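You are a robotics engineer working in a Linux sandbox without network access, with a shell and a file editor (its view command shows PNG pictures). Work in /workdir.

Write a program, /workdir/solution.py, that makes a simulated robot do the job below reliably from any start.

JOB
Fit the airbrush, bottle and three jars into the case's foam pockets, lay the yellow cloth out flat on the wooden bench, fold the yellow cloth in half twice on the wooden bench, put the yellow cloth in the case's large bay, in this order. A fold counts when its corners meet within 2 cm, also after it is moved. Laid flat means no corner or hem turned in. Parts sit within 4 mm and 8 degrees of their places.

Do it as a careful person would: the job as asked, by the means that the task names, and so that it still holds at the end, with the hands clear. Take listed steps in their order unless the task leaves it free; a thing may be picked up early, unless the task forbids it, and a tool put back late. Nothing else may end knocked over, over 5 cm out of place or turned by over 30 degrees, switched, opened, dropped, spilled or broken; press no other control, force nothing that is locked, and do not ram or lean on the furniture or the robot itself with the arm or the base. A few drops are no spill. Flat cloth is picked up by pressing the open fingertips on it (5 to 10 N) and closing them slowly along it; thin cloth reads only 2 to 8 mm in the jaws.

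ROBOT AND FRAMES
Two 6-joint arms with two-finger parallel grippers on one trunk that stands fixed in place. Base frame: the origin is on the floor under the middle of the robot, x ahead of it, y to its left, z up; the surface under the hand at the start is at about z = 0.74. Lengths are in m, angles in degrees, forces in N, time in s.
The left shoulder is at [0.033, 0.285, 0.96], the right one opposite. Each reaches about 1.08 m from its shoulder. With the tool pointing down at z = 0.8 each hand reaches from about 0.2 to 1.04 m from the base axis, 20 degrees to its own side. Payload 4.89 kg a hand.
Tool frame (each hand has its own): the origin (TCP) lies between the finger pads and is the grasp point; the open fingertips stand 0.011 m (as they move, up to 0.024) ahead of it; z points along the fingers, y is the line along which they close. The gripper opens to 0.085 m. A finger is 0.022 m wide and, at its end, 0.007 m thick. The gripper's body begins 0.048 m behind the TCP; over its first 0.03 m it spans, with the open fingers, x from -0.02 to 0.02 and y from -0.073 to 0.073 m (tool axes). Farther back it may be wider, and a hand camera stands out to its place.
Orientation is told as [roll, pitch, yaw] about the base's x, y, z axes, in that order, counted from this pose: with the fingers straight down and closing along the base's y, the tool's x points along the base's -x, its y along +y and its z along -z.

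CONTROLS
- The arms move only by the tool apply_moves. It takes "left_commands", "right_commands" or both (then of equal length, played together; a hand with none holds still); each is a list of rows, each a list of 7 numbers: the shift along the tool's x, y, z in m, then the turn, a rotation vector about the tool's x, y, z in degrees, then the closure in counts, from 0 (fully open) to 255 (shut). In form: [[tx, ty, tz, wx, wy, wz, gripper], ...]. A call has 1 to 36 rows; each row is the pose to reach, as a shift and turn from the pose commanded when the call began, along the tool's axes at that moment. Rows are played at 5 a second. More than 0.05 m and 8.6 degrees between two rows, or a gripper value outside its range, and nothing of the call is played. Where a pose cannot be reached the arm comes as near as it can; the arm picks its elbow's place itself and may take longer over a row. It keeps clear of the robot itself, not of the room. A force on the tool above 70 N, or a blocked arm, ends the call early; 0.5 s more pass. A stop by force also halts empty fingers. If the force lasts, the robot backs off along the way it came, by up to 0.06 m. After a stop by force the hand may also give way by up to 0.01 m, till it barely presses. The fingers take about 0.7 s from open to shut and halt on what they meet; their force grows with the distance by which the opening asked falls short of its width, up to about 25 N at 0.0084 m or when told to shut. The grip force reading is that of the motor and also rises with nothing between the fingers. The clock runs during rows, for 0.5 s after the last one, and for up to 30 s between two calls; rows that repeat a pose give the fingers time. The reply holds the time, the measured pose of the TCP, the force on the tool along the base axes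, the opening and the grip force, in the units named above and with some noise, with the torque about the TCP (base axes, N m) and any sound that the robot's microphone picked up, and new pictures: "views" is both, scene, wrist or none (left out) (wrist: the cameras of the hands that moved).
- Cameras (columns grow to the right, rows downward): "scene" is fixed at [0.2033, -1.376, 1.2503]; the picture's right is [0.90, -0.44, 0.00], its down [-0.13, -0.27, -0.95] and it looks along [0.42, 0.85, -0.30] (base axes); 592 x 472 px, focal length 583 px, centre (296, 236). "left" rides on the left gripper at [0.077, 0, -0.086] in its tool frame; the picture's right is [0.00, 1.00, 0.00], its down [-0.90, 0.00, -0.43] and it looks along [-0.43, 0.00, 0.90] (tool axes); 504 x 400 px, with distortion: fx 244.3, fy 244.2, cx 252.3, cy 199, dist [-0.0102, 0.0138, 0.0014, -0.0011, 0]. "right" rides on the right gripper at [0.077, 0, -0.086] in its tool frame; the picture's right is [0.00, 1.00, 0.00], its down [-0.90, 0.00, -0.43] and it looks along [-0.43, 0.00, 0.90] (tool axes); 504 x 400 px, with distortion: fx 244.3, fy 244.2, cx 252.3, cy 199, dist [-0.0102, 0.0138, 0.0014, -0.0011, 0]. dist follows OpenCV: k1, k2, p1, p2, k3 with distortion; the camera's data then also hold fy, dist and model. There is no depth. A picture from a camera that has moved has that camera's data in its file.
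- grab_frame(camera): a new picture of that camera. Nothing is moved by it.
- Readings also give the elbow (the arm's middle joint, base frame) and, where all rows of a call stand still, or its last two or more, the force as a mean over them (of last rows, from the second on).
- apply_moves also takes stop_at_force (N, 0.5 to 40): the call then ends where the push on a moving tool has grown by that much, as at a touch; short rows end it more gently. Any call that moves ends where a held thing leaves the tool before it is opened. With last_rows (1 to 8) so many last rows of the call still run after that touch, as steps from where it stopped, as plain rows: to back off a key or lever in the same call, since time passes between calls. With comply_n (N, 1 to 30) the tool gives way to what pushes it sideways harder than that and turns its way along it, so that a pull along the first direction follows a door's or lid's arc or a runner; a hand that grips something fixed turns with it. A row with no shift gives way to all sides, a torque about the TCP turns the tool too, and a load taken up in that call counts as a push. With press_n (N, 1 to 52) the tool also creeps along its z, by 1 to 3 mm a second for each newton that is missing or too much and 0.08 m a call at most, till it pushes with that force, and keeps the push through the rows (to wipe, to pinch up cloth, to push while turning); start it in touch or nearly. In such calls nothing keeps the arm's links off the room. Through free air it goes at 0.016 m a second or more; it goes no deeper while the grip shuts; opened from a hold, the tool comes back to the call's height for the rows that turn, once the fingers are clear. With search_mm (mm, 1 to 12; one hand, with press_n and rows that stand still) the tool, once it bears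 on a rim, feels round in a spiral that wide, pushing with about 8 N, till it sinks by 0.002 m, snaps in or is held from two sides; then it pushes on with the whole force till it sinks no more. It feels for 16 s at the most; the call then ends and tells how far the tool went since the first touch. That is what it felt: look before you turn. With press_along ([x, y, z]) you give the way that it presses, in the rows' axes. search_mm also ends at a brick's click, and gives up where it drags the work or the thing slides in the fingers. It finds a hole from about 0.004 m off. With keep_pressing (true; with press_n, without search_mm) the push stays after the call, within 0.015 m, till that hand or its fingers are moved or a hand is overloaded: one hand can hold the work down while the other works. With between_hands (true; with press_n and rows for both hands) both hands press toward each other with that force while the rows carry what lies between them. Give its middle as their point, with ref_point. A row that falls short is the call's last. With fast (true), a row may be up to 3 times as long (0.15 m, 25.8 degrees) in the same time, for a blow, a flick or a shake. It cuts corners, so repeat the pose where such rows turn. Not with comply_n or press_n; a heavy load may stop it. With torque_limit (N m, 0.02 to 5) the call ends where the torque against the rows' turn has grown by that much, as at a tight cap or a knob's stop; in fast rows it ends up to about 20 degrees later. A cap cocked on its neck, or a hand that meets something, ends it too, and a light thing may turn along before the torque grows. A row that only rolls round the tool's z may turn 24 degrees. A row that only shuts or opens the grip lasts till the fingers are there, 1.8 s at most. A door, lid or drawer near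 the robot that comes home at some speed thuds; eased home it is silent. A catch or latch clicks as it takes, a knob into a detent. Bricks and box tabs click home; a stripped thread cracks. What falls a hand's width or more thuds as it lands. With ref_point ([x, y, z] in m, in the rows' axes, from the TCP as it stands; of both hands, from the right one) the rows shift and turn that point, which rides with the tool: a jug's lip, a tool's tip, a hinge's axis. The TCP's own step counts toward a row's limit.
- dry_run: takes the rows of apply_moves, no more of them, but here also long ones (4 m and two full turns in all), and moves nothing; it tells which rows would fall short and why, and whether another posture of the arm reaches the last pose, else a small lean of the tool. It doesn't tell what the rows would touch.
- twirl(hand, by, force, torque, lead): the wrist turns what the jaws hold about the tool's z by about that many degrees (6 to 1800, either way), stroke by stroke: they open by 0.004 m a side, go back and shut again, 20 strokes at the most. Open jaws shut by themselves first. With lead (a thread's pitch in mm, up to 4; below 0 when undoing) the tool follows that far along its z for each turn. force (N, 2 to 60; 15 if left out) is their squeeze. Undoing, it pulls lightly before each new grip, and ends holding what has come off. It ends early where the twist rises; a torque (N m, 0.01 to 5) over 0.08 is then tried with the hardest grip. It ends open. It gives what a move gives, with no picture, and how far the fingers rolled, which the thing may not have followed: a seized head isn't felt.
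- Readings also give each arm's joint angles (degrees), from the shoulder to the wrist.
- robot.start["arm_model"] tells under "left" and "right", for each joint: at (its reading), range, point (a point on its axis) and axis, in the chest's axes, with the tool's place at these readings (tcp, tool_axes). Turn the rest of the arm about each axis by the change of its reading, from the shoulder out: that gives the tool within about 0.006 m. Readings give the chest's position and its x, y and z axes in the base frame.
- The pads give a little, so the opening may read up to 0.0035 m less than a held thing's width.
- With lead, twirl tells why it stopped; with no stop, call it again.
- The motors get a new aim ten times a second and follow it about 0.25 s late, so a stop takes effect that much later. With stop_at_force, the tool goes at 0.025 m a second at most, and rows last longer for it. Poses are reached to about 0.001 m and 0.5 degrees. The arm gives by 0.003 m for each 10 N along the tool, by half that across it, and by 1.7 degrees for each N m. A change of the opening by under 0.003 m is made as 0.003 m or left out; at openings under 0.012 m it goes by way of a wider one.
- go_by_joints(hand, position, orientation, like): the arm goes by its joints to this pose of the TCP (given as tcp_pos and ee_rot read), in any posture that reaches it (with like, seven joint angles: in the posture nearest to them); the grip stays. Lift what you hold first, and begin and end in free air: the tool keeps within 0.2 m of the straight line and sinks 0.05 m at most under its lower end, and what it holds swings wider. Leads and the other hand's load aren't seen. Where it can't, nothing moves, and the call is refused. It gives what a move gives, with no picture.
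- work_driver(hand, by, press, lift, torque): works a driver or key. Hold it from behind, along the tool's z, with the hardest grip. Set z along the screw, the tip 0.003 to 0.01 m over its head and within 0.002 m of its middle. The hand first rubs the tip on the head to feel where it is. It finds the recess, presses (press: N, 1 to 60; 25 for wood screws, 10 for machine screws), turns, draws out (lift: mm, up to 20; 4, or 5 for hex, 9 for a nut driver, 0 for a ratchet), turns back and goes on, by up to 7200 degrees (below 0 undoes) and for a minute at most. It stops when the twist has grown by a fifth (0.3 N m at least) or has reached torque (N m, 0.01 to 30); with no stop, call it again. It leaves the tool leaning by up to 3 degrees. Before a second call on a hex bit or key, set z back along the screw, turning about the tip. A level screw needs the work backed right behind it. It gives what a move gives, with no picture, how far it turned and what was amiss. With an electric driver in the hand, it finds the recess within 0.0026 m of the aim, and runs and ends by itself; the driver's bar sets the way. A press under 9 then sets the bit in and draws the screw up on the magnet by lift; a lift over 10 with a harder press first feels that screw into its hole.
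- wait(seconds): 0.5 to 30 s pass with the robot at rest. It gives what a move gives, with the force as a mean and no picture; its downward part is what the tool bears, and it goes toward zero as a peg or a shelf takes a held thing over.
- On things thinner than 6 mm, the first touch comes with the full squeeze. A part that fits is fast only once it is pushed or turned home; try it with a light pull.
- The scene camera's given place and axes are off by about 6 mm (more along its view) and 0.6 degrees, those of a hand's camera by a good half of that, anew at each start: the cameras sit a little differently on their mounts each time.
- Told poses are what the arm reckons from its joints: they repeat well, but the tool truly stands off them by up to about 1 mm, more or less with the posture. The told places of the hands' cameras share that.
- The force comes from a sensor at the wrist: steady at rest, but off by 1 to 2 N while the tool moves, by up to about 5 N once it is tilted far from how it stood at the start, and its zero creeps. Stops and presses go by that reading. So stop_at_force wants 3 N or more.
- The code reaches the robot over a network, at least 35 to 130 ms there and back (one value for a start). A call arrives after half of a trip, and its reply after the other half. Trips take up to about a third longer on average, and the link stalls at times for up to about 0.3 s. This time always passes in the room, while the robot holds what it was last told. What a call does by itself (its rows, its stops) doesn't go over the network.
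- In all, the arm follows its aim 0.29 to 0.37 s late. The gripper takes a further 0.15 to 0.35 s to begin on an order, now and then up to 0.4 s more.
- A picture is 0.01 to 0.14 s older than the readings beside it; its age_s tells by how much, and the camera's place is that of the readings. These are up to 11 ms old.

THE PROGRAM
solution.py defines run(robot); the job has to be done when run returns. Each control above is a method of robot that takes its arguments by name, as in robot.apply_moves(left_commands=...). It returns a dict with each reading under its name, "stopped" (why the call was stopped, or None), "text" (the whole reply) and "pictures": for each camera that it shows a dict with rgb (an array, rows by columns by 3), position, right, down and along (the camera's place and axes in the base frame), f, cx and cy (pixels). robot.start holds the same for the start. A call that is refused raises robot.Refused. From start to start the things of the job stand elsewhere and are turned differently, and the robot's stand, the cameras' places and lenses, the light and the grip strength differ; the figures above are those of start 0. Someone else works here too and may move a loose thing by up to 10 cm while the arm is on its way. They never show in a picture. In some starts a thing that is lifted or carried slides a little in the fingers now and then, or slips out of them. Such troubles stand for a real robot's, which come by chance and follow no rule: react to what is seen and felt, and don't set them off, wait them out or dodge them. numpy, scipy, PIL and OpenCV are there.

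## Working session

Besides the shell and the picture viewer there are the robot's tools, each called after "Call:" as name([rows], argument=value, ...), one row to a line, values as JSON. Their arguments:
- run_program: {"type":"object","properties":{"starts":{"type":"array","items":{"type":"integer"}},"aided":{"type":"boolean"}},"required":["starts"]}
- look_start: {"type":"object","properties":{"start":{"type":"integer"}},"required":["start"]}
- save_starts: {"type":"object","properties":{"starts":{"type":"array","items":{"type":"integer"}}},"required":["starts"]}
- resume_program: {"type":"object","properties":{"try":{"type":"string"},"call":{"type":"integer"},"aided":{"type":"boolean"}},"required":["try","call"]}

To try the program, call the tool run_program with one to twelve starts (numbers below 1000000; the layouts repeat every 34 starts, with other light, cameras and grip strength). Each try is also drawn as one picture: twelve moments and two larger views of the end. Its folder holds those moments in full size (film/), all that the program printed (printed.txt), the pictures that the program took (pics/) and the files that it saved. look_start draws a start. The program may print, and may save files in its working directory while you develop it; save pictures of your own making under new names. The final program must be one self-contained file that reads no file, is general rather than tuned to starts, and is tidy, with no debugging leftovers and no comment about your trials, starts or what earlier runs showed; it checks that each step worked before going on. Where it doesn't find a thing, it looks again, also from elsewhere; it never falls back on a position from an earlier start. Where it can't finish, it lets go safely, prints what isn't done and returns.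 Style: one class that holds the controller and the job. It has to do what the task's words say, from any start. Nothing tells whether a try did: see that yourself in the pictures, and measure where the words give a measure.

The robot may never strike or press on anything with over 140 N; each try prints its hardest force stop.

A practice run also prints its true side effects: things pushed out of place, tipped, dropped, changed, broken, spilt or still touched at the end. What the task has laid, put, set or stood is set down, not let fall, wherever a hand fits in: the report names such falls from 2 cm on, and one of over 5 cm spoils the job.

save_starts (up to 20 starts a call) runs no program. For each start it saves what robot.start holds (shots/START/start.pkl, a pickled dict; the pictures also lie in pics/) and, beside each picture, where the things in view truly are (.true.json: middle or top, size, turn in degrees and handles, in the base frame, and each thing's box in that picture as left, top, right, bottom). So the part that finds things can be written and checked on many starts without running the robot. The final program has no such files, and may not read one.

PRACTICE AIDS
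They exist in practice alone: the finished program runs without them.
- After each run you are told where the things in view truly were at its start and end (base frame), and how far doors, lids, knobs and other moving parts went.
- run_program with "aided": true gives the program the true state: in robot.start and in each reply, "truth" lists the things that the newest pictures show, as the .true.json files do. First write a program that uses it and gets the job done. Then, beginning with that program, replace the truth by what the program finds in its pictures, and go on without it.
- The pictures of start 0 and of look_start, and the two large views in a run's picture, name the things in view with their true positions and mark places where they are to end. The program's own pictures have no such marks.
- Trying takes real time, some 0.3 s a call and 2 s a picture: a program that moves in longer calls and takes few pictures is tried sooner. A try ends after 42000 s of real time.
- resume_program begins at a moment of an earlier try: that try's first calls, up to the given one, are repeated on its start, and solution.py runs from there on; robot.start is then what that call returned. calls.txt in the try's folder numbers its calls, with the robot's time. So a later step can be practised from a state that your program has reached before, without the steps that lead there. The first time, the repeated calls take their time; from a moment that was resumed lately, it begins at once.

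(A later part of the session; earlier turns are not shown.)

Call:
run_program(starts=[5,12,16,18,10,14,20,39], aided=true)

```text
start 5: the program ran to its end; ended at 100 s after 50 calls; force stops 0; side effects: none; picture: runs/005_start5/film.png
truly, at the start (base frame, m): airbrush case middle [0.651, -0.158, 0.755], turned -155.0 degrees; airbrush middle [0.623, 0.487, 0.755], turned -106.0 degrees; mixing jar middle [0.73, 0.52, 0.771], turned -71.0 degrees; mixing jar middle [0.778, 0.377, 0.771], turned -39.0 degrees; mixing jar middle [0.779, 0.495, 0.771], turned -106.0 degrees; cleaner bottle middle [0.681, 0.399, 0.79], turned 8.0 degrees; yellow cloth middle [0.69, 0.136, 0.768], its own corners [[0.652, 0.119, 0.744], [0.746, 0.044, 0.741], [0.685, 0.218, 0.761], [0.664, 0.264, 0.741]], 20% lying open; wooden bench top [0.845, 0.145, 0.74], turned -90.0 degrees; case's large bay top [0.679, -0.218, 0.744], turned -155.0 degrees; airbrush board middle [0.686, 0.469, 0.744], turned -106.0 degrees
truly, at the end (base frame, m): airbrush case middle [0.651, -0.158, 0.755], turned -155.0 degrees; airbrush middle [0.623, 0.487, 0.755], turned -106.0 degrees; mixing jar middle [0.73, 0.52, 0.771], turned -71.0 degrees; mixing jar middle [0.778, 0.377, 0.771], turned -39.0 degrees; mixing jar middle [0.779, 0.495, 0.771], turned -106.0 degrees; cleaner bottle middle [0.681, 0.399, 0.79], turned 8.0 degrees; yellow cloth middle [0.695, 0.084, 0.753], its own corners [[0.746, 0.1, 0.757], [0.702, 0.115, 0.743], [0.52, 0.118, 0.741], [0.575, 0.018, 0.741]], 33% lying open; wooden bench top [0.845, 0.145, 0.74], turned -90.0 degrees; case's large bay top [0.679, -0.218, 0.744], turned -155.0 degrees; airbrush board middle [0.686, 0.469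, 0.744], turned -106.0 degrees
574, 0.018, 0.741]], 'lies_open': 0.33}
   [87/647] l [0.548, 0.1385, 0.7752] [0.7, -2.6, -57.3] w=0.04 F=[-19.2, 16.4, 0.6] | r [0.6051, 0.0584, 0.7755] [1.3, -3.0, 120.3] w=0.04 F=[19.6, -16.7, -1.0] 
   [90/657] r [0.664, 0.1839, 0.975] [1.1, 7.6, 21.0] w=0.04 F=[-0.1, 0.1, -0.4] | l [0.4666, 0.3868, 0.9985] [-0.3, 2.7, -44.9] w=0.04 F=[0.0, 0.1, -0.1]  right hand out of reach, approached as far as the arm can: row 9 (row 9: joint 3 at its end (1 is at the shoulder); short by 0.031 m and 12.0 degrees)
CLOTH laid {'centre': [0.695, 0.084, 0.753], 'top_z': 0.787, 'own_corners': [[0.746, 0.1, 0.757], [0.702, 0.115, 0.743], [0.52, 0.118, 0.741], [0.575, 0.018, 0.741]], 'lies_open': 0.33}
   [92/662] l [0.5392, 0.1266, 0.8563] [1.1, -1.2, -20.1] w=0.0307 F=[-19.3, -1.1, 0.4] | r [0.5918, 0.0502, 0.8552] [1.8, 0.5, 71.8] w=0.0288 F=[20.2, 2.0, -0.4]  left hand out of reach, approached as far as the arm can: row 6 (row 6: the arm would meet the other arm; short by 0.013 m and 1.0 degrees)
   [93/664] l [0.5388, 0.1267, 0.8415] [1.7, -0.7, -20.0] w=0.0291 F=[-21.4, 1.2, -10.3] | r [0.5904, 0.0491, 0.8312] [2.9, 0.2, 72.8] w=0.0304 F=[21.8, -0.7, 10.2]  left hand out of reach, approached as far as the arm can: row 2 (row 2: the arm would meet the other arm; short by 0.021 m and 1.0 degrees)
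   [95/669] l [0.5397, 0.1252, 0.8266] [1.0, -0.6, -19.7] w=0.0 F=[-20.5, -1.2, -2.9] | r [0.59, 0.0497, 0.8199] [1.5, 0.4, 72.4] w=0.0 F=[20.8, 1.5, 3.0] 
   [97/673] l [0.5396, 0.126, 0.8556] [1.2, -0.8, -19.7] w=0.0 F=[-21.4, -1.5, -4.9] | r [0.5894, 0.0502, 0.8491] [1.6, 0.4, 72.4] w=0.0 F=[21.5, 1.7, 4.7] 
PINCH {'left': 0.0, 'right': 0.0}
CLOTH pinched {'centre': [0.695, 0.084, 0.753], 'top_z': 0.787, 'own_corners': [[0.746, 0.1, 0.757], [0.702, 0.115, 0.743], [0.52, 0.118, 0.741], [0.575, 0.018, 0.741]], 'lies_open': 0.33}
   [98/678] l [0.5396, 0.1283, 0.8579] [0.2, -1.5, -20.0] w=0.0397 F=[-23.6, 9.3, 1.2] | r [0.5906, 0.0462, 0.8466] [2.3, -0.2, 73.0] w=0.0387 F=[23.5, -9.0, -1.6] 
   [100/681] r [0.665, 0.1776, 0.9925] [0.9, 7.6, 11.9] w=0.04 F=[-0.8, 0.6, -0.7] | l [0.4618, 0.3775, 0.9897] [-0.9, 1.7, -39.1] w=0.04 F=[0.3, 0.2, -0.3]  right hand out of reach, approached as far as the arm can: row 5 (row 5: joint 3 at its end (1 is at the shoulder); short by 0.01 m and 3.0 degrees)
CLOTH laid {'centre': [0.695, 0.084, 0.753], 'top_z': 0.787, 'own_corners': [[0.746, 0.1, 0.757], [0.702, 0.115, 0.743], [0.52, 0.118, 0.741], [0.575, 0.018, 0.741]], 'lies_open': 0.33}

start 12: the program ran to its end; ended at 120 s after 61 calls; force stops 0; side effects: none; picture: runs/005_start12/film.png
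truly, at the start (base frame, m): airbrush case middle [0.681, -0.431, 0.755], turned -158.0 degrees; airbrush middle [0.538, 0.312, 0.755], turned -79.0 degrees; mixing jar middle [0.636, 0.482, 0.756], turned -173.0 degrees; mixing jar middle [0.573, 0.471, 0.756], turned -171.0 degrees; mixing jar middle [0.735, 0.217, 0.763], turned 26.0 degrees; cleaner bottle middle [0.702, 0.351, 0.79], turned -102.0 degrees; yellow cloth middle [0.691, 0.009, 0.765], its own corners [[0.661, -0.017, 0.744], [0.746, -0.104, 0.741], [0.694, 0.101, 0.775], [0.652, 0.119, 0.741]], 21% lying open; wooden bench top [0.845, -0.005, 0.74], turned -90.0 degrees; case's large bay top [0.705, -0.492, 0.744], turned -158.0 degrees; airbrush board middle [0.603, 0.325, 0.744], turned -79.0 degrees
truly, at the end (base frame, m): airbrush case middle [0.681, -0.431, 0.755], turned -158.0 degrees; airbrush middle [0.538, 0.312, 0.755], turned -79.0 degrees; mixing jar middle [0.636, 0.482, 0.756], turned -173.0 degrees; mixing jar middle [0.573, 0.471, 0.756], turned -171.0 degrees; mixing jar middle [0.735, 0.217, 0.763], turned 26.0 degrees; cleaner bottle middle [0.702, 0.351, 0.79], turned -102.0 degrees; yellow cloth middle [0.702, -0.101, 0.752], its own corners [[0.724, -0.136, 0.771], [0.707, -0.141, 0.741], [0.528, -0.008, 0.741], [0.642, -0.161, 0.741]], 36% lying open; wooden bench top [0.845, -0.005, 0.74], turned -90.0 degrees; case's large bay top [0.705, -0.492, 0.744], turned -158.0 degrees; airbrush board middle [0.603, 0.325, 0.744], turned -79.0 degrees
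-0.1, -4.4] w=0.0 F=[-0.3, -0.1, 6.7] | r [0.6466, -0.1248, 0.7656] [-0.5, 0.0, 85.3] w=0.0 F=[0.0, 2.0, 6.7] 
   [102/650] l [0.5559, -0.0204, 0.7897] [-0.1, 0.0, -4.5] w=0.0 F=[0.0, 0.2, 0.2] | r [0.6457, -0.1258, 0.7903] [-0.4, 0.2, 85.3] w=0.0 F=[-0.1, 0.1, -0.2] stopped in row 4 (left hand): the held thing left the tool; the commanded pose is now the measured one
PINCH {'left': 0.0, 'right': 0.0}
CLOTH pinched {'centre': [0.702, -0.101, 0.752], 'top_z': 0.79, 'own_corners': [[0.723, -0.136, 0.77], [0.702, -0.14, 0.741], [0.526, -0.01, 0.741], [0.643, -0.157, 0.741]], 'lies_open': 0.35}
   [104/653] l [0.5559, -0.0204, 0.7897] [-0.1, 0.0, -4.5] w=0.04 F=[0.0, 0.4, -0.1] | r [0.6458, -0.1257, 0.7903] [-0.4, 0.2, 85.3] w=0.04 F=[-0.3, 0.0, -0.2] 
   [106/658] r [0.6971, -0.011, 1.0199] [0.1, 11.9, -0.2] w=0.04 F=[-0.1, 0.7, 0.8] | l [0.4492, 0.4201, 0.9994] [-0.1, -0.2, -44.9] w=0.04 F=[-0.3, 0.3, 0.1] 
CLOTH laid {'centre': [0.702, -0.101, 0.752], 'top_z': 0.79, 'own_corners': [[0.723, -0.136, 0.77], [0.702, -0.14, 0.741], [0.526, -0.01, 0.741], [0.643, -0.157, 0.741]], 'lies_open': 0.35}
   [109/663] l [0.5615, -0.0138, 0.8486] [-0.1, 0.2, -96.6] w=0.03 F=[-0.1, 0.4, 0.5] | r [0.6477, -0.122, 0.8507] [-0.1, 0.1, -6.0] w=0.03 F=[-0.2, 0.7, 0.1] 
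   [111/671] l [0.5617, -0.0138, 0.7721] [-0.1, 0.3, -96.5] w=0.03 F=[0.0, 0.2, 0.5] | r [0.647, -0.1211, 0.7711] [-0.1, 0.1, -6.5] w=0.03 F=[0.1, 0.8, -0.1] 
   [114/697] l [0.5619, -0.0144, 0.7647] [0.0, 0.0, -96.6] w=0.0 F=[-1.6, -0.6, 6.8] | r [0.6472, -0.1208, 0.7653] [-0.1, -0.1, -7.0] w=0.0019 F=[-1.4, -0.7, 7.2] 
   [116/710] l [0.5617, -0.0142, 0.7916] [0.0, 0.1, -96.6] w=0.0 F=[-0.1, 0.5, 0.0] | r [0.6471, -0.1212, 0.7922] [-0.1, -0.1, -7.0] w=0.0019 F=[0.1, 0.2, -0.3] 
PINCH {'left': 0.0, 'right': 0.0019}
CLOTH pinched {'centre': [0.702, -0.101, 0.754], 'top_z': 0.797, 'own_corners': [[0.724, -0.135, 0.772], [0.707, -0.142, 0.741], [0.528, -0.008, 0.741], [0.643, -0.159, 0.741]], 'lies_open': 0.35}
   [117/720] l [0.5618, -0.0142, 0.7916] [0.0, 0.1, -96.6] w=0.04 F=[-0.5, 0.3, 0.1] | r [0.6471, -0.1212, 0.7921] [-0.1, 0.0, -7.0] w=0.04 F=[0.3, 0.0, -0.2] 
   [120/724] r [0.697, -0.0116, 1.0202] [0.2, 12.1, 0.4] w=0.04 F=[-0.2, 0.0, 0.6] | l [0.4479, 0.4202, 0.9994] [0.1, -0.3, -45.0] w=0.04 F=[-0.1, 0.2, 0.4] 
CLOTH laid {'centre': [0.702, -0.101, 0.752], 'top_z': 0.792, 'own_corners': [[0.724, -0.136, 0.771], [0.707, -0.141, 0.741], [0.528, -0.008, 0.741], [0.642, -0.161, 0.741]], 'lies_open': 0.36}

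start 16: the program ran to its end; ended at 95 s after 55 calls; force stops 0; side effects: none; picture: runs/005_start16/film.png
truly, at the start (base frame, m): airbrush case middle [0.602, -0.236, 0.755], turned 177.0 degrees; airbrush middle [0.569, 0.385, 0.755], turned -89.0 degrees; mixing jar middle [0.632, 0.474, 0.771], turned 79.0 degrees; mixing jar middle [0.528, 0.534, 0.756], turned -3.0 degrees; mixing jar middle [0.801, 0.385, 0.756], turned -92.0 degrees; cleaner bottle middle [0.749, 0.331, 0.79], turned -88.0 degrees; yellow cloth middle [0.71, 0.031, 0.764], its own corners [[0.684, 0.049, 0.741], [0.747, -0.045, 0.75], [0.77, 0.105, 0.779], [0.711, 0.147, 0.741]], 21% lying open; wooden bench top [0.845, 0.045, 0.74], turned -90.0 degrees; case's large bay top [0.598, -0.302, 0.744], turned 177.0 degrees; airbrush board middle [0.634, 0.387, 0.744], turned -89.0 degrees
truly, at the end (base frame, m): airbrush case middle [0.602, -0.236, 0.755], turned 177.0 degrees; airbrush middle [0.569, 0.385, 0.755], turned -89.0 degrees; mixing jar middle [0.632, 0.474, 0.771], turned 79.0 degrees; mixing jar middle [0.528, 0.534, 0.756], turned -3.0 degrees; mixing jar middle [0.801, 0.385, 0.756], turned -92.0 degrees; cleaner bottle middle [0.749, 0.331, 0.79], turned -88.0 degrees; yellow cloth middle [0.638, 0.01, 0.752], its own corners [[0.527, 0.02, 0.741], [0.494, 0.001, 0.751], [0.742, -0.074, 0.764], [0.632, 0.117, 0.759]], 33% lying open; wooden bench top [0.845, 0.045, 0.74], turned -90.0 degrees; case's large bay top [0.598, -0.302, 0.744], turned 177.0 degrees; airbrush board middle [0.634, 0.387, 0.744], turned -89.0 degrees
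=[0.3, 0.7, -0.5] | r [0.5587, 0.0075, 0.901] [3.6, 1.1, 63.1] w=0.04 F=[0.2, -0.3, -0.4] 
   [84/494] r [0.6929, 0.112, 1.0178] [0.2, 11.3, 1.0] w=0.04 F=[0.3, -0.5, -0.4] | l [0.4501, 0.4199, 1.0006] [-0.4, 0.1, -44.8] w=0.04 F=[0.0, -0.3, 0.6]  right hand out of reach, approached as far as the arm can: row 7 (row 7: joint 3 at its end (1 is at the shoulder); short by 0.005 m and 1.0 degrees)
CLOTH laid {'centre': [0.638, 0.01, 0.752], 'top_z': 0.774, 'own_corners': [[0.527, 0.02, 0.741], [0.494, 0.001, 0.751], [0.742, -0.074, 0.764], [0.632, 0.117, 0.759]], 'lies_open': 0.33}
   [86/499] l [0.4986, 0.0756, 0.8756] [0.8, -0.8, -57.5] w=0.0301 F=[-9.8, 6.0, -1.6] | r [0.5551, 0.0132, 0.8788] [3.1, -1.6, 99.8] w=0.0301 F=[10.2, -5.2, 1.8]  left hand out of reach, approached as far as the arm can: row 8 (row 8: the arm would meet the other arm; short by 0.052 m and 2.0 degrees) right hand out of reach, approached as far as the arm can: row 8 (row 8: the arm would meet the other arm; short by 0.023 m and 11.0 degrees)
   [87/500] l [0.4985, 0.0753, 0.8753] [0.9, -1.1, -57.5] w=0.0301 F=[-0.1, 0.3, 0.2] | r [0.5548, 0.0134, 0.8783] [3.3, -1.8, 99.8] w=0.0301 F=[0.5, 0.0, -0.2] stopped in row 1 (left hand): the arm was blocked (hand on the other arm); the commanded pose is now the measured one
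   [89/504] l [0.4986, 0.0756, 0.8623] [0.8, -1.2, -57.5] w=0.0 F=[-0.6, 1.1, 0.2] | r [0.5544, 0.0141, 0.8634] [3.3, -1.9, 99.8] w=0.0 F=[0.6, -1.0, 0.5] 
   [90/507] l [0.4988, 0.0757, 0.892] [1.0, -1.2, -57.6] w=0.0 F=[-1.1, 1.2, -1.0] | r [0.5542, 0.0138, 0.8936] [3.4, -1.8, 99.8] w=0.0 F=[1.5, -0.4, -0.3] 
PINCH {'left': 0.0, 'right': 0.0}
CLOTH pinched {'centre': [0.638, 0.01, 0.752], 'top_z': 0.774, 'own_corners': [[0.527, 0.02, 0.741], [0.494, 0.001, 0.751], [0.742, -0.074, 0.764], [0.632, 0.117, 0.759]], 'lies_open': 0.33}
   [92/511] l [0.4986, 0.0756, 0.892] [0.8, -1.1, -57.7] w=0.04 F=[-2.0, 0.1, -0.8] | r [0.5544, 0.0138, 0.8935] [3.3, -1.8, 99.7] w=0.04 F=[1.9, 0.6, -0.8] 
   [95/515] r [0.6929, 0.1116, 1.0173] [0.3, 11.3, 1.8] w=0.04 F=[0.2, -0.8, -0.1] | l [0.4492, 0.42, 1.0014] [-0.1, 0.4, -44.8] w=0.04 F=[0.2, 0.3, 0.0]  right hand out of reach, approached as far as the arm can: row 9 (row 9: joint 3 at its end (1 is at the shoulder); short by 0.005 m and 2.0 degrees)
CLOTH laid {'centre': [0.638, 0.01, 0.752], 'top_z': 0.774, 'own_corners': [[0.527, 0.02, 0.741], [0.494, 0.001, 0.751], [0.742, -0.074, 0.764], [0.632, 0.117, 0.759]], 'lies_open': 0.33}

start 18: the program ran to its end; ended at 98 s after 52 calls; force stops 0; side effects: polish cloth on the floor; picture: runs/005_start18/film.png
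truly, at the start (base frame, m): airbrush case middle [0.619, -0.172, 0.755], turned -172.0 degrees; airbrush middle [0.528, 0.446, 0.755], turned -66.0 degrees; mixing jar middle [0.611, 0.467, 0.771], turned -44.0 degrees; mixing jar middle [0.69, 0.508, 0.771], turned -143.0 degrees; mixing jar middle [0.592, 0.564, 0.771], turned 2.0 degrees; cleaner bottle middle [0.699, 0.422, 0.79], turned 12.0 degrees; yellow cloth middle [0.684, 0.16, 0.763], its own corners [[0.663, 0.143, 0.741], [0.71, 0.026, 0.76], [0.729, 0.264, 0.764], [0.687, 0.293, 0.741]], 24% lying open; wooden bench top [0.795, 0.145, 0.74], turned -90.0 degrees; case's large bay top [0.627, -0.237, 0.744], turned -172.0 degrees; airbrush board middle [0.588, 0.474, 0.744], turned -66.0 degrees
truly, at the end (base frame, m): airbrush case middle [0.619, -0.172, 0.755], turned -172.0 degrees; airbrush middle [0.528, 0.446, 0.755], turned -66.0 degrees; mixing jar middle [0.611, 0.467, 0.771], turned -44.0 degrees; mixing jar middle [0.69, 0.508, 0.771], turned -143.0 degrees; mixing jar middle [0.592, 0.564, 0.771], turned 2.0 degrees; cleaner bottle middle [0.699, 0.422, 0.79], turned 12.0 degrees; yellow cloth middle [0.381, 0.313, 0.008], its own corners [[0.366, 0.449, 0.001], [0.56, 0.391, 0.002], [0.41, 0.32, 0.005], [0.213, 0.288, 0.021]], 56% lying open; wooden bench top [0.795, 0.145, 0.74], turned -90.0 degrees; case's large bay top [0.627, -0.237, 0.744], turned -172.0 degrees; airbrush board middle [0.588, 0.474, 0.744], turned -66.0 degrees
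, 0.005], [0.213, 0.288, 0.021]], 'lies_open': 0.56}
   [82/601] l [0.3631, 0.4195, 0.8632] [0.3, 0.1, -43.5] w=0.0399 F=[0.2, 0.2, -0.1] | r [0.2634, 0.2848, 0.8544] [0.8, -0.3, 129.3] w=0.0399 F=[-0.1, -0.7, -0.5] 
   [86/607] r [0.6404, 0.1741, 1.0171] [0.8, 11.5, 1.9] w=0.0399 F=[-0.4, 0.8, -0.5] | l [0.4507, 0.4208, 0.9998] [-0.3, -0.2, -45.1] w=0.0399 F=[-0.6, 0.5, 0.1]  right hand out of reach, approached as far as the arm can: row 11 (row 11: joint 3 at its end (1 is at the shoulder); short by 0.007 m and 2.0 degrees)
CLOTH laid {'centre': [0.381, 0.313, 0.008], 'top_z': 0.037, 'own_corners': [[0.366, 0.449, 0.001], [0.56, 0.391, 0.002], [0.41, 0.32, 0.005], [0.213, 0.288, 0.021]], 'lies_open': 0.56}
   [88/612] l [0.3773, 0.4201, 0.863] [-0.4, 0.0, -125.7] w=0.0301 F=[-0.2, 0.4, 0.2] | r [0.2752, 0.2761, 0.8639] [0.4, 0.9, 42.8] w=0.0301 F=[-0.9, -0.1, -0.3] stopped in row 8 (left hand): the arm was blocked (arm near the other arm); the commanded pose is now the measured one
   [90/616] l [0.3716, 0.4188, 0.7764] [-0.3, 0.1, -133.1] w=0.0301 F=[-0.3, 0.1, -0.1] | r [0.2488, 0.2827, 0.7843] [0.1, 0.0, 45.7] w=0.0301 F=[-0.2, -0.4, 0.4]  right hand out of reach, approached as far as the arm can: row 6 (row 6: the arm would meet the other arm; short by 0.01 m and 0.0 degrees)
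   [92/621] l [0.3719, 0.4192, 0.7654] [-0.3, 0.0, -133.1] w=0.0 F=[-0.1, 0.5, 0.2] | r [0.2488, 0.2826, 0.7704] [0.1, 0.0, 45.7] w=0.0 F=[-0.3, 0.3, 0.0] 
   [94/625] l [0.3716, 0.4187, 0.7949] [-0.3, 0.0, -133.1] w=0.0 F=[0.2, 0.1, -0.4] | r [0.2491, 0.283, 0.8004] [0.1, 0.0, 45.7] w=0.0 F=[-0.4, -0.1, -0.2] 
PINCH {'left': 0.0, 'right': 0.0}
CLOTH pinched {'centre': [0.381, 0.313, 0.008], 'top_z': 0.037, 'own_corners': [[0.366, 0.449, 0.001], [0.56, 0.391, 0.002], [0.41, 0.32, 0.005], [0.213, 0.288, 0.021]], 'lies_open': 0.56}
   [95/630] l [0.3716, 0.4187, 0.7949] [-0.3, 0.0, -133.1] w=0.0399 F=[0.2, 0.2, -0.4] | r [0.2492, 0.283, 0.8005] [0.1, 0.0, 45.7] w=0.0399 F=[-0.5, -0.1, -0.6] 
   [98/635] r [0.6374, 0.1773, 1.0143] [0.2, 11.4, 1.1] w=0.0399 F=[-0.5, 0.1, 0.6] | l [0.4496, 0.4209, 0.9996] [0.0, -0.4, -45.0] w=0.0399 F=[-0.3, 0.1, -0.3]  right hand out of reach, approached as far as the arm can: row 8 (row 8: joint 3 at its end (1 is at the shoulder); short by 0.012 m and 1.0 degrees)
CLOTH laid {'centre': [0.381, 0.313, 0.008], 'top_z': 0.037, 'own_corners': [[0.366, 0.449, 0.001], [0.56, 0.391, 0.002], [0.41, 0.32, 0.005], [0.213, 0.288, 0.021]], 'lies_open': 0.56}

start 10: the program ran to its end; ended at 112 s after 61 calls; force stops 0; side effects: none; picture: runs/005_start10/film.png
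truly, at the start (base frame, m): airbrush case middle [0.676, -0.232, 0.755], turned 168.0 degrees; airbrush middle [0.527, 0.421, 0.755], turned -91.0 degrees; mixing jar middle [0.759, 0.381, 0.756], turned 86.0 degrees; mixing jar middle [0.6, 0.34, 0.771], turned -140.0 degrees; mixing jar middle [0.676, 0.566, 0.756], turned 3.0 degrees; cleaner bottle middle [0.653, 0.44, 0.79], turned 174.0 degrees; yellow cloth middle [0.758, 0.124, 0.766], its own corners [[0.728, 0.135, 0.741], [0.798, 0.035, 0.745], [0.764, 0.217, 0.77], [0.727, 0.242, 0.741]], 17% lying open; wooden bench top [0.845, 0.095, 0.74], turned -90.0 degrees; case's large bay top [0.662, -0.297, 0.744], turned 168.0 degrees; airbrush board middle [0.592, 0.42, 0.744], turned -91.0 degrees
truly, at the end (base frame, m): airbrush case middle [0.676, -0.232, 0.755], turned 168.0 degrees; airbrush middle [0.527, 0.421, 0.755], turned -91.0 degrees; mixing jar middle [0.759, 0.381, 0.756], turned 86.0 degrees; mixing jar middle [0.6, 0.34, 0.771], turned -140.0 degrees; mixing jar middle [0.676, 0.566, 0.756], turned 3.0 degrees; cleaner bottle middle [0.653, 0.44, 0.79], turned 174.0 degrees; yellow cloth middle [0.626, 0.247, 0.752], its own corners [[0.446, 0.269, 0.741], [0.551, 0.237, 0.741], [0.741, 0.125, 0.741], [0.62, 0.227, 0.741]], 37% lying open; wooden bench top [0.845, 0.095, 0.74], turned -90.0 degrees; case's large bay top [0.662, -0.297, 0.744], turned 168.0 degrees; airbrush board middle [0.592, 0.42, 0.744], turned -91.0 degrees
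w 11: joint 3 at its end (1 is at the shoulder); short by 0.023 m and 14.0 degrees)
CLOTH laid {'centre': [0.626, 0.247, 0.752], 'top_z': 0.777, 'own_corners': [[0.446, 0.269, 0.741], [0.551, 0.237, 0.741], [0.741, 0.125, 0.741], [0.62, 0.227, 0.741]], 'lies_open': 0.37}
   [103/717] l [0.4698, 0.3097, 0.8772] [-0.4, -0.3, -130.3] w=0.03 F=[0.5, -0.3, 0.3] | r [0.5633, 0.2439, 0.878] [2.4, -0.5, 99.5] w=0.03 F=[0.2, 1.3, -0.2] stopped in row 9 (left hand): the arm was blocked (arm near the other arm); the commanded pose is now the measured one left hand out of reach, approached as far as the arm can: row 9 (row 9: the arm would meet the other arm; short by 0.007 m and 4.0 degrees) right hand out of reach, approached as far as the arm can: row 9 (row 9: the arm would meet the other arm; short by 0.008 m and 3.0 degrees)
   [104/720] l [0.4728, 0.2981, 0.8061] [2.0, -1.1, -143.9] w=0.0297 F=[-3.3, 22.2, 2.6] | r [0.5507, 0.2504, 0.8115] [0.2, -2.2, 112.2] w=0.03 F=[3.5, -21.7, -1.4]  right hand out of reach, approached as far as the arm can: row 4 (row 4: the arm would meet the other arm; short by 0.008 m and 1.0 degrees)
   [107/726] l [0.4745, 0.2977, 0.803] [1.5, -1.1, -143.7] w=0.0 F=[3.2, 19.8, 3.4] | r [0.5483, 0.2511, 0.8044] [-0.2, -1.4, 112.0] w=0.0 F=[-2.8, -19.0, -2.7] 
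   [108/728] l [0.4744, 0.2976, 0.8081] [1.2, -1.2, -143.5] w=0.0 F=[3.7, 21.6, -0.6] | r [0.5484, 0.2515, 0.8093] [-0.1, -1.7, 112.2] w=0.0 F=[-3.7, -20.8, -0.1]  right hand out of reach, approached as far as the arm can: row 1 (row 1: the arm would meet the other arm; short by 0.004 m and 0.0 degrees)
PINCH {'left': 0.0, 'right': 0.0}
CLOTH pinched {'centre': [0.626, 0.247, 0.752], 'top_z': 0.777, 'own_corners': [[0.446, 0.269, 0.741], [0.551, 0.237, 0.741], [0.741, 0.125, 0.741], [0.62, 0.227, 0.741]], 'lies_open': 0.37}
   [109/732] l [0.4712, 0.2971, 0.8075] [1.6, -1.2, -144.3] w=0.0393 F=[-6.1, 22.4, -2.1] | r [0.5518, 0.2504, 0.8112] [0.5, -2.9, 112.3] w=0.0399 F=[5.6, -21.4, 2.1] 
   [112/737] r [0.6628, 0.1679, 0.9894] [1.1, 9.5, 17.0] w=0.0399 F=[0.1, 0.8, -0.2] | l [0.4548, 0.3987, 0.9906] [1.2, 2.0, -53.6] w=0.0399 F=[-0.1, -0.3, -0.1]  right hand out of reach, approached as far as the arm can: row 8 (row 8: joint 3 at its end (1 is at the shoulder); short by 0.026 m and 10.0 degrees)
CLOTH laid {'centre': [0.626, 0.247, 0.752], 'top_z': 0.777, 'own_corners': [[0.446, 0.269, 0.741], [0.551, 0.237, 0.741], [0.741, 0.125, 0.741], [0.62, 0.227, 0.741]], 'lies_open': 0.37}

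start 14: the program ran to its end; ended at 111 s after 56 calls; force stops 0; side effects: none; picture: runs/005_start14/film.png
truly, at the start (base frame, m): airbrush case middle [0.566, -0.315, 0.755], turned -161.0 degrees; airbrush middle [0.423, 0.318, 0.754], turned -34.0 degrees; mixing jar middle [0.581, 0.361, 0.771], turned -29.0 degrees; mixing jar middle [0.559, 0.23, 0.771], turned 147.0 degrees; mixing jar middle [0.647, 0.455, 0.756], turned -179.0 degrees; cleaner bottle middle [0.736, 0.34, 0.76], turned 91.0 degrees; yellow cloth middle [0.544, -0.05, 0.763], its own corners [[0.528, -0.049, 0.743], [0.602, -0.099, 0.751], [0.53, 0.028, 0.775], [0.496, 0.053, 0.741]], 19% lying open; wooden bench top [0.745, -0.005, 0.74], turned -90.0 degrees; case's large bay top [0.588, -0.378, 0.744], turned -161.0 degrees; airbrush board middle [0.548, 0.319, 0.744], turned -93.0 degrees; teal club t-shirt middle [0.847, 0.382, 0.784], its own corners (two of the hem, then the upper outer ends) [[0.753, 0.374, 0.744], [0.858, 0.402, 0.742], [0.766, 0.254, 0.752], [0.778, 0.442, 0.741]], the middle of its top edge [0.957, 0.351, 0.744], 12% lying open
truly, at the end (base frame, m): airbrush case middle [0.566, -0.315, 0.755], turned -161.0 degrees; airbrush middle [0.423, 0.318, 0.754], turned -34.0 degrees; mixing jar middle [0.581, 0.361, 0.771], turned -29.0 degrees; mixing jar middle [0.559, 0.23, 0.771], turned 147.0 degrees; mixing jar middle [0.647, 0.455, 0.756], turned -179.0 degrees; cleaner bottle middle [0.736, 0.34, 0.76], turned 91.0 degrees; yellow cloth middle [0.592, 0.026, 0.756], its own corners [[0.581, 0.099, 0.741], [0.563, -0.024, 0.741], [0.71, 0.072, 0.741], [0.687, 0.065, 0.741]], 23% lying open; wooden bench top [0.745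, -0.005, 0.74], turned -90.0 degrees; case's large bay top [0.588, -0.378, 0.744], turned -161.0 degrees; airbrush board middle [0.548, 0.319, 0.744], turned -93.0 degrees
-53.4] w=0.0 F=[-1.5, 2.3, 1.4] | r [0.5957, -0.0021, 0.8003] [2.5, 0.1, 39.5] w=0.0 F=[1.4, -1.3, -0.7] 
PINCH {'left': 0.0, 'right': 0.0}
CLOTH pinched {'centre': [0.593, 0.025, 0.756], 'top_z': 0.795, 'own_corners': [[0.581, 0.099, 0.741], [0.563, -0.023, 0.741], [0.712, 0.071, 0.741], [0.687, 0.065, 0.741]], 'lies_open': 0.23}
   [95/511] l [0.5944, 0.0845, 0.8013] [0.0, -3.0, -54.1] w=0.0405 F=[-5.7, 8.9, 5.2] | r [0.5961, -0.0041, 0.7986] [2.6, 0.0, 39.5] w=0.0393 F=[6.1, -7.5, -5.2] 
   [98/521] r [0.5955, 0.0544, 1.0211] [-0.5, 11.7, 0.2] w=0.0399 F=[-0.3, 0.5, 0.7] | l [0.4455, 0.4126, 1.0062] [0.6, 0.9, -44.1] w=0.0399 F=[-0.3, 0.8, -0.5] 
CLOTH laid {'centre': [0.592, 0.026, 0.756], 'top_z': 0.799, 'own_corners': [[0.581, 0.099, 0.741], [0.563, -0.024, 0.741], [0.71, 0.072, 0.741], [0.687, 0.065, 0.741]], 'lies_open': 0.23}
   [100/527] l [0.5958, 0.0827, 0.8504] [1.0, 0.0, -140.5] w=0.0292 F=[-10.2, 17.0, -1.3] | r [0.5959, -0.0069, 0.8533] [0.2, -1.8, 122.7] w=0.0299 F=[10.3, -14.6, 1.6]  left hand out of reach, approached as far as the arm can: row 10 (row 10: the arm would meet the other arm; short by 0.004 m and 1.0 degrees)
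   [101/528] l [0.5961, 0.0817, 0.8502] [1.6, 0.0, -140.5] w=0.0299 F=[0.3, 1.0, 0.0] | r [0.5956, -0.0064, 0.8527] [0.1, -2.4, 122.4] w=0.0299 F=[0.5, 0.3, -0.6] stopped in row 2 (left hand): the arm was blocked (hand on the other arm); the commanded pose is now the measured one
   [105/536] l [0.5965, 0.0819, 0.8072] [1.3, 0.0, -140.5] w=0.0 F=[0.0, 0.2, 0.1] | r [0.5949, -0.0059, 0.8091] [0.1, -1.9, 122.5] w=0.0 F=[1.2, 0.0, -0.1] 
   [106/539] l [0.5962, 0.0815, 0.837] [1.4, 0.0, -140.5] w=0.0 F=[0.2, 0.8, -0.7] | r [0.5951, -0.0056, 0.8392] [0.1, -1.8, 122.5] w=0.0 F=[0.0, 0.0, -0.4] 
PINCH {'left': 0.0, 'right': 0.0}
CLOTH pinched {'centre': [0.592, 0.026, 0.756], 'top_z': 0.799, 'own_corners': [[0.581, 0.099, 0.741], [0.563, -0.024, 0.741], [0.71, 0.072, 0.741], [0.687, 0.065, 0.741]], 'lies_open': 0.23}
   [108/542] l [0.5962, 0.0826, 0.8369] [1.6, -0.1, -140.3] w=0.0399 F=[-1.0, 3.4, 0.2] | r [0.5953, -0.0062, 0.8391] [0.0, -2.2, 122.1] w=0.0399 F=[0.9, -2.8, 0.2] 
   [111/547] r [0.5962, 0.0515, 1.0201] [-0.2, 12.0, 0.4] w=0.0399 F=[-0.5, 0.2, 0.4] | l [0.4516, 0.4182, 1.0025] [0.0, 0.1, -45.2] w=0.0399 F=[-0.3, 0.4, -0.5] 
CLOTH laid {'centre': [0.592, 0.026, 0.756], 'top_z': 0.799, 'own_corners': [[0.581, 0.099, 0.741], [0.563, -0.024, 0.741], [0.71, 0.072, 0.741], [0.687, 0.065, 0.741]], 'lies_open': 0.23}

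start 20: the program ran to its end; ended at 84 s after 50 calls; force stops 0; side effects: none; picture: runs/005_start20/film.png
truly, at the start (base frame, m): airbrush case middle [0.621, -0.295, 0.755], turned -167.0 degrees; airbrush middle [0.544, 0.386, 0.754], turned -10.0 degrees; mixing jar middle [0.66, 0.261, 0.771], turned -173.0 degrees; mixing jar middle [0.752, 0.314, 0.771], turned -132.0 degrees; mixing jar middle [0.809, 0.468, 0.756], turned 172.0 degrees; cleaner bottle middle [0.729, 0.237, 0.79], turned 142.0 degrees; yellow cloth middle [0.716, 0.014, 0.767], its own corners [[0.708, 0.014, 0.741], [0.773, -0.093, 0.746], [0.705, 0.083, 0.794], [0.685, 0.145, 0.741]], 20% lying open; wooden bench top [0.845, -0.005, 0.74], turned -90.0 degrees; case's large bay top [0.636, -0.359, 0.744], turned -167.0 degrees; airbrush board middle [0.666, 0.339, 0.744], turned -94.0 degrees; teal club t-shirt middle [0.947, 0.382, 0.784], its own corners (two of the hem, then the upper outer ends) [[0.853, 0.374, 0.743], [0.958, 0.401, 0.742], [0.866, 0.254, 0.752], [0.878, 0.442, 0.741]], the middle of its top edge [1.057, 0.351, 0.744], 12% lying open
truly, at the end (base frame, m): airbrush case middle [0.621, -0.295, 0.755], turned -167.0 degrees; airbrush middle [0.544, 0.386, 0.754], turned -10.0 degrees; mixing jar middle [0.66, 0.261, 0.771], turned -173.0 degrees; mixing jar middle [0.752, 0.314, 0.771], turned -132.0 degrees; mixing jar middle [0.809, 0.468, 0.756], turned 172.0 degrees; cleaner bottle middle [0.729, 0.237, 0.79], turned 142.0 degrees; yellow cloth middle [0.517, -0.075, 0.767], its own corners [[0.495, -0.107, 0.741], [0.54, -0.056, 0.741], [0.589, -0.112, 0.789], [0.444, -0.032, 0.667]], 24% lying open; wooden bench top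 [0.845, -0.005, 0.74], turned -90.0 degrees; case's large bay top [0.636, -0.359, 0.744], turned -167.0 degrees; airbrush board middle [0.666, 0.339, 0.744], turned -94.0 degrees
5] w=0.0 F=[0.2, -0.1, -0.2] | r [0.52, -0.063, 0.8806] [2.0, 2.0, -10.8] w=0.0 F=[-0.7, -0.1, -0.3] 
PINCH {'left': 0.0, 'right': 0.0}
CLOTH pinched {'centre': [0.517, -0.075, 0.767], 'top_z': 0.83, 'own_corners': [[0.495, -0.107, 0.741], [0.54, -0.056, 0.741], [0.589, -0.112, 0.789], [0.444, -0.032, 0.667]], 'lies_open': 0.24}
   [71/512] l [0.4741, 0.0123, 0.8754] [-0.1, -1.8, -93.2] w=0.0401 F=[0.9, 2.6, 0.5] | r [0.52, -0.0635, 0.8803] [2.2, 2.1, -10.8] w=0.0401 F=[-0.8, -2.9, -1.1] 
   [73/516] r [0.6974, 0.0669, 1.0196] [-0.3, 11.6, -0.2] w=0.0401 F=[-0.3, -0.7, -0.5] | l [0.4519, 0.4192, 1.0037] [0.4, 0.1, -45.5] w=0.0401 F=[-0.4, -0.9, -0.1] 
CLOTH laid {'centre': [0.517, -0.075, 0.767], 'top_z': 0.83, 'own_corners': [[0.495, -0.107, 0.741], [0.54, -0.056, 0.741], [0.589, -0.112, 0.789], [0.444, -0.032, 0.667]], 'lies_open': 0.24}
   [75/521] l [0.4615, 0.0179, 0.8604] [4.6, -1.8, -134.1] w=0.0292 F=[-23.1, 51.8, 0.8] | r [0.522, -0.08, 0.8679] [6.2, 0.5, 30.8] w=0.0279 F=[23.7, -51.5, -0.2]  left hand out of reach, approached as far as the arm can: row 7 (row 7: the arm would meet the other arm; short by 0.004 m and 1.0 degrees)
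   [76/522] l [0.4608, 0.0167, 0.8592] [5.9, -2.7, -134.0] w=0.0299 F=[0.7, 0.2, -0.7] | r [0.5209, -0.0792, 0.8666] [7.4, 0.4, 31.2] w=0.0299 F=[-0.1, 0.1, -0.4] stopped in row 1 (left hand): the arm was blocked (hand on the other arm); the commanded pose is now the measured one
   [78/528] l [0.4604, 0.0174, 0.8461] [4.6, -2.2, -134.1] w=0.0 F=[0.4, 0.2, 0.1] | r [0.521, -0.0781, 0.854] [6.2, 0.6, 31.1] w=0.0 F=[-0.7, 0.6, 0.1] 
   [80/533] l [0.4605, 0.0172, 0.8763] [4.6, -2.2, -134.1] w=0.0 F=[0.3, -0.3, -0.3] | r [0.5208, -0.0783, 0.8838] [6.2, 0.6, 31.1] w=0.0 F=[-0.4, -0.4, -0.6] 
PINCH {'left': 0.0, 'right': 0.0}
CLOTH pinched {'centre': [0.517, -0.075, 0.767], 'top_z': 0.83, 'own_corners': [[0.495, -0.107, 0.741], [0.54, -0.056, 0.741], [0.589, -0.112, 0.789], [0.444, -0.032, 0.667]], 'lies_open': 0.24}
   [81/537] l [0.4597, 0.0183, 0.8747] [4.7, -2.3, -134.0] w=0.0394 F=[-2.6, 3.7, -3.1] | r [0.5218, -0.0792, 0.885] [7.0, 0.5, 31.1] w=0.0401 F=[2.2, -3.4, 1.6] 
   [84/540] r [0.6949, 0.0679, 1.0183] [-0.9, 11.6, -0.3] w=0.0401 F=[-0.4, -1.3, -0.5] | l [0.4516, 0.4184, 1.002] [0.2, 0.0, -45.2] w=0.0401 F=[-0.2, -0.3, 0.5] 
CLOTH laid {'centre': [0.517, -0.075, 0.767], 'top_z': 0.83, 'own_corners': [[0.495, -0.107, 0.741], [0.54, -0.056, 0.741], [0.589, -0.112, 0.789], [0.444, -0.032, 0.667]], 'lies_open': 0.24}

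start 39: the program ran to its end; ended at 100 s after 52 calls; force stops 1, the hardest at 77 N; side effects: none; picture: runs/005_start39/film.png
truly, at the start (base frame, m): airbrush case middle [0.651, -0.158, 0.755], turned -155.0 degrees; airbrush middle [0.623, 0.487, 0.755], turned -106.0 degrees; mixing jar middle [0.73, 0.52, 0.771], turned -71.0 degrees; mixing jar middle [0.778, 0.377, 0.771], turned -39.0 degrees; mixing jar middle [0.779, 0.495, 0.771], turned -106.0 degrees; cleaner bottle middle [0.681, 0.399, 0.79], turned 8.0 degrees; yellow cloth middle [0.69, 0.136, 0.768], its own corners [[0.652, 0.119, 0.744], [0.746, 0.044, 0.741], [0.685, 0.218, 0.761], [0.664, 0.264, 0.741]], 20% lying open; wooden bench top [0.845, 0.145, 0.74], turned -90.0 degrees; case's large bay top [0.679, -0.218, 0.744], turned -155.0 degrees; airbrush board middle [0.686, 0.469, 0.744], turned -106.0 degrees; teal club t-shirt middle [0.947, 0.532, 0.784], its own corners (two of the hem, then the upper outer ends) [[0.853, 0.524, 0.743], [0.958, 0.551, 0.742], [0.866, 0.404, 0.752], [0.878, 0.592, 0.741]], the middle of its top edge [1.057, 0.501, 0.744], 12% lying open
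truly, at the end (base frame, m): airbrush case middle [0.651, -0.158, 0.755], turned -155.0 degrees; airbrush middle [0.623, 0.487, 0.755], turned -106.0 degrees; mixing jar middle [0.73, 0.52, 0.771], turned -71.0 degrees; mixing jar middle [0.778, 0.377, 0.771], turned -39.0 degrees; mixing jar middle [0.779, 0.495, 0.771], turned -106.0 degrees; cleaner bottle middle [0.681, 0.399, 0.79], turned 8.0 degrees; yellow cloth middle [0.498, 0.253, 0.726], its own corners [[0.474, 0.182, 0.741], [0.679, 0.265, 0.742], [0.52, 0.219, 0.741], [0.445, 0.232, 0.562]], 37% lying open; wooden bench top [0.845, 0.145, 0.74], turned -90.0 degrees; case's large bay top [0.679, -0.218, 0.744], turned -155.0 degrees; airbrush board middle [0.686, 0.469, 0.744], turned -106.0 degrees
726], 'top_z': 0.776, 'own_corners': [[0.474, 0.182, 0.741], [0.679, 0.265, 0.742], [0.52, 0.219, 0.741], [0.445, 0.232, 0.562]], 'lies_open': 0.37}
   [92/656] l [0.4679, 0.2857, 0.8946] [-0.1, 0.4, -57.9] w=0.0299 F=[-0.3, -0.2, -0.2] | r [0.5401, 0.2041, 0.8931] [3.3, 0.3, 82.7] w=0.0299 F=[0.4, 0.3, -0.7] stopped in row 8 (left hand): the arm was blocked (arm near the other arm); the commanded pose is now the measured one left hand out of reach, approached as far as the arm can: row 8 (row 8: the arm would meet the other arm; short by 0.02 m and 1.0 degrees) right hand out of reach, approached as far as the arm can: row 8 (row 8: the arm would meet the other arm; short by 0.021 m and 11.0 degrees)
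   [93/659] l [0.4686, 0.2649, 0.8469] [0.7, -1.6, -58.6] w=0.0299 F=[-9.4, 7.9, 3.2] | r [0.5244, 0.2031, 0.8472] [3.5, -1.3, 95.8] w=0.0299 F=[9.7, -7.6, -2.5]  right hand out of reach, approached as far as the arm can: row 3 (row 3: the arm would meet the other arm; short by 0.005 m and 2.0 degrees)
   [96/664] l [0.468, 0.2654, 0.8355] [0.5, -1.5, -58.9] w=0.0 F=[-9.9, 7.6, 0.7] | r [0.5248, 0.2041, 0.8357] [3.3, -1.6, 95.9] w=0.0 F=[9.7, -6.3, -1.0] 
   [97/666] l [0.4687, 0.2647, 0.845] [0.9, -2.1, -59.0] w=0.0 F=[-10.0, 6.4, 4.9] | r [0.5237, 0.2035, 0.8458] [3.5, -1.4, 96.0] w=0.0 F=[10.7, -6.6, -5.5]  left hand out of reach, approached as far as the arm can: row 2 (row 2: the arm would meet the other arm; short by 0.014 m and 0.0 degrees) right hand out of reach, approached as far as the arm can: row 2 (row 2: the arm would meet the other arm; short by 0.008 m and 0.0 degrees)
PINCH {'left': 0.0, 'right': 0.0}
CLOTH pinched {'centre': [0.498, 0.253, 0.726], 'top_z': 0.776, 'own_corners': [[0.474, 0.182, 0.741], [0.679, 0.265, 0.742], [0.52, 0.219, 0.741], [0.445, 0.232, 0.562]], 'lies_open': 0.37}
   [98/670] l [0.4688, 0.2649, 0.8447] [0.8, -2.0, -58.6] w=0.0399 F=[-9.2, 8.0, 5.5] | r [0.5239, 0.2035, 0.8454] [3.6, -1.3, 95.7] w=0.0399 F=[10.5, -7.5, -6.3] 
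   [100/674] r [0.6451, 0.2019, 0.9817] [2.8, 7.5, 25.1] w=0.0399 F=[0.3, 0.8, -0.3] | l [0.4602, 0.3801, 0.9668] [-0.2, 1.7, -48.3] w=0.0399 F=[-0.4, 0.6, -0.5]  right hand out of reach, approached as far as the arm can: row 6 (row 6: joint 3 at its end (1 is at the shoulder); short by 0.007 m and 3.0 degrees)
CLOTH laid {'centre': [0.498, 0.253, 0.726], 'top_z': 0.776, 'own_corners': [[0.474, 0.182, 0.741], [0.679, 0.265, 0.742], [0.52, 0.219, 0.741], [0.445, 0.232, 0.562]], 'lies_open': 0.37}
```

```bash
cd /workdir; tail -30 v/mon.txt | awk 'NR%3==2{print $3}' | tr '\n' ' '; pkill -f "sleep 120"; pkill -f mon.txt; for s in 5 12 16 18 10 14 20 39; do echo "== $s $(stat -c %w runs/005_start$s | cut -c12-19) $(stat -c %y runs/005_start$s/film.png | cut -c12-19)"; grep -E "VARIANT|PINCH|left the tool" runs/005_start$s/printed.txt | sed -E 's/^ *(\[[0-9]+).*(stopped in row [0-9]+ \([a-z]+ hand\)).*/\1 LOST \2/' | head -7 | tr '\n' ';'; echo; done; grep -E "CLOTH (hang|cone|stretched)" runs/005_start{5,12,16}/printed.txt | sed 's/.*CLOTH//' | cut -c1-200 | awk 'NR%6==1||NR%6>4||NR%6==0'
```

```text
230 633 747 737 744 752 576 357 == 5 04:27:59 00:00:00
VARIANT 0;PINCH {'left': 0.0016};[35 LOST stopped in row 14 (left hand);PINCH {'right': 0.0038};PINCH {'left': 0.0, 'right': 0.0};PINCH {'left': 0.0, 'right': 0.0};
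== 12 04:26:47 00:00:00
VARIANT 1;PINCH {'left': 0.0};PINCH {'left': 0.0};[34 LOST stopped in row 4 (left hand);PINCH {'left': 0.0};PINCH {'right': 0.0065};[102 LOST stopped in row 4 (left hand);
== 16 04:26:50 00:00:00
VARIANT 2;PINCH {'left': 0.0007};[14 LOST stopped in row 12 (left hand);PINCH {'right': 0.0};PINCH {'right': 0.002};PINCH {'left': 0.0, 'right': 0.0};PINCH {'left': 0.0, 'right': 0.0};
== 18 04:26:48 00:00:00
VARIANT 3;PINCH {'left': 0.0};PINCH {'left': 0.0018};PINCH {'right': 0.0021};[68 LOST stopped in row 5 (right hand);PINCH {'left': 0.0, 'right': 0.0};PINCH {'left': 0.0, 'right': 0.0};
== 10 04:26:47 00:00:00
VARIANT 0;PINCH {'left': 0.0};PINCH {'left': 0.0017};PINCH {'right': 0.0};PINCH {'right': 0.0};PINCH {'left': 0.0, 'right': 0.0};PINCH {'left': 0.0, 'right': 0.0};
== 14 04:26:50 00:00:00
VARIANT 1;PINCH {'left': 0.0009};[22 LOST stopped in row 8 (left hand);PINCH {'right': 0.0};PINCH {'right': 0.0};PINCH {'left': 0.0, 'right': 0.0};PINCH {'left': 0.0, 'right': 0.0};
== 20 04:26:48 00:00:00
VARIANT 2;PINCH {'left': 0.002};PINCH {'right': 0.0027};[54 LOST stopped in row 5 (left hand);PINCH {'left': 0.0, 'right': 0.0};PINCH {'left': 0.0, 'right': 0.0};
== 39 04:27:56 00:00:00
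VARIANT 3;PINCH {'left': 0.0015};[53 LOST stopped in row 4 (right hand);PINCH {'right': 0.0};PINCH {'right': 0.0};[75 LOST stopped in row 7 (left hand);PINCH {'left': 0.0, 'right': 0.0};
 hang {'centre': [0.574, 0.169, 1.05], 'top_z': 1.216, 'own_corners': [[0.569, 0.167, 0.943], [0.606, 0.141, 0.853], [0.555, 0.177, 0.967], [0.596, 0.214, 1.136]], 'lies_open': 0.12}
 cone {'centre': [0.678, 0.236, 0.753], 'top_z': 0.79, 'own_corners': [[0.731, 0.213, 0.741], [0.846, 0.233, 0.743], [0.724, 0.207, 0.744], [0.6, 0.266, 0.742]], 'lies_open': 0.37}
 stretched {'centre': [0.459, 0.071, 0.992], 'top_z': 1.11, 'own_corners': [[0.452, 0.106, 1.046], [0.524, 0.105, 0.937], [0.418, 0.12, 0.83], [0.484, 0.045, 0.874]], 'lies_open': 0.13}
 hang {'centre': [0.686, 0.024, 0.759], 'top_z': 0.805, 'own_corners': [[0.658, -0.019, 0.743], [0.746, -0.106, 0.741], [0.687, 0.125, 0.757], [0.634, 0.119, 0.741]], 'lies_open': 0.25}
 cone {'centre': [0.686, 0.024, 0.759], 'top_z': 0.805, 'own_corners': [[0.658, -0.019, 0.743], [0.746, -0.106, 0.741], [0.687, 0.125, 0.757], [0.634, 0.119, 0.741]], 'lies_open': 0.25}
 stretched {'centre': [0.46, -0.113, 0.998], 'top_z': 1.116, 'own_corners': [[0.428, -0.135, 1.031], [0.525, -0.144, 0.936], [0.426, -0.079, 0.818], [0.468, -0.138, 0.94]], 'lies_open': 0.13}
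 hang {'centre': [0.661, 0.126, 0.761], 'top_z': 0.814, 'own_corners': [[0.639, 0.166, 0.741], [0.729, 0.014, 0.741], [0.701, 0.11, 0.743], [0.676, 0.19, 0.741]], 'lies_open': 0.22}
 cone {'centre': [0.661, 0.126, 0.761], 'top_z': 0.814, 'own_corners': [[0.639, 0.166, 0.741], [0.729, 0.014, 0.741], [0.701, 0.11, 0.743], [0.676, 0.19, 0.741]], 'lies_open': 0.22}
 stretched {'centre': [0.453, 0.002, 0.929], 'top_z': 1.105, 'own_corners': [[0.501, 0.02, 0.746], [0.463, 0.014, 0.786], [0.412, -0.056, 1.017], [0.391, -0.04, 0.907]], 'lies_open': 0.12}
```

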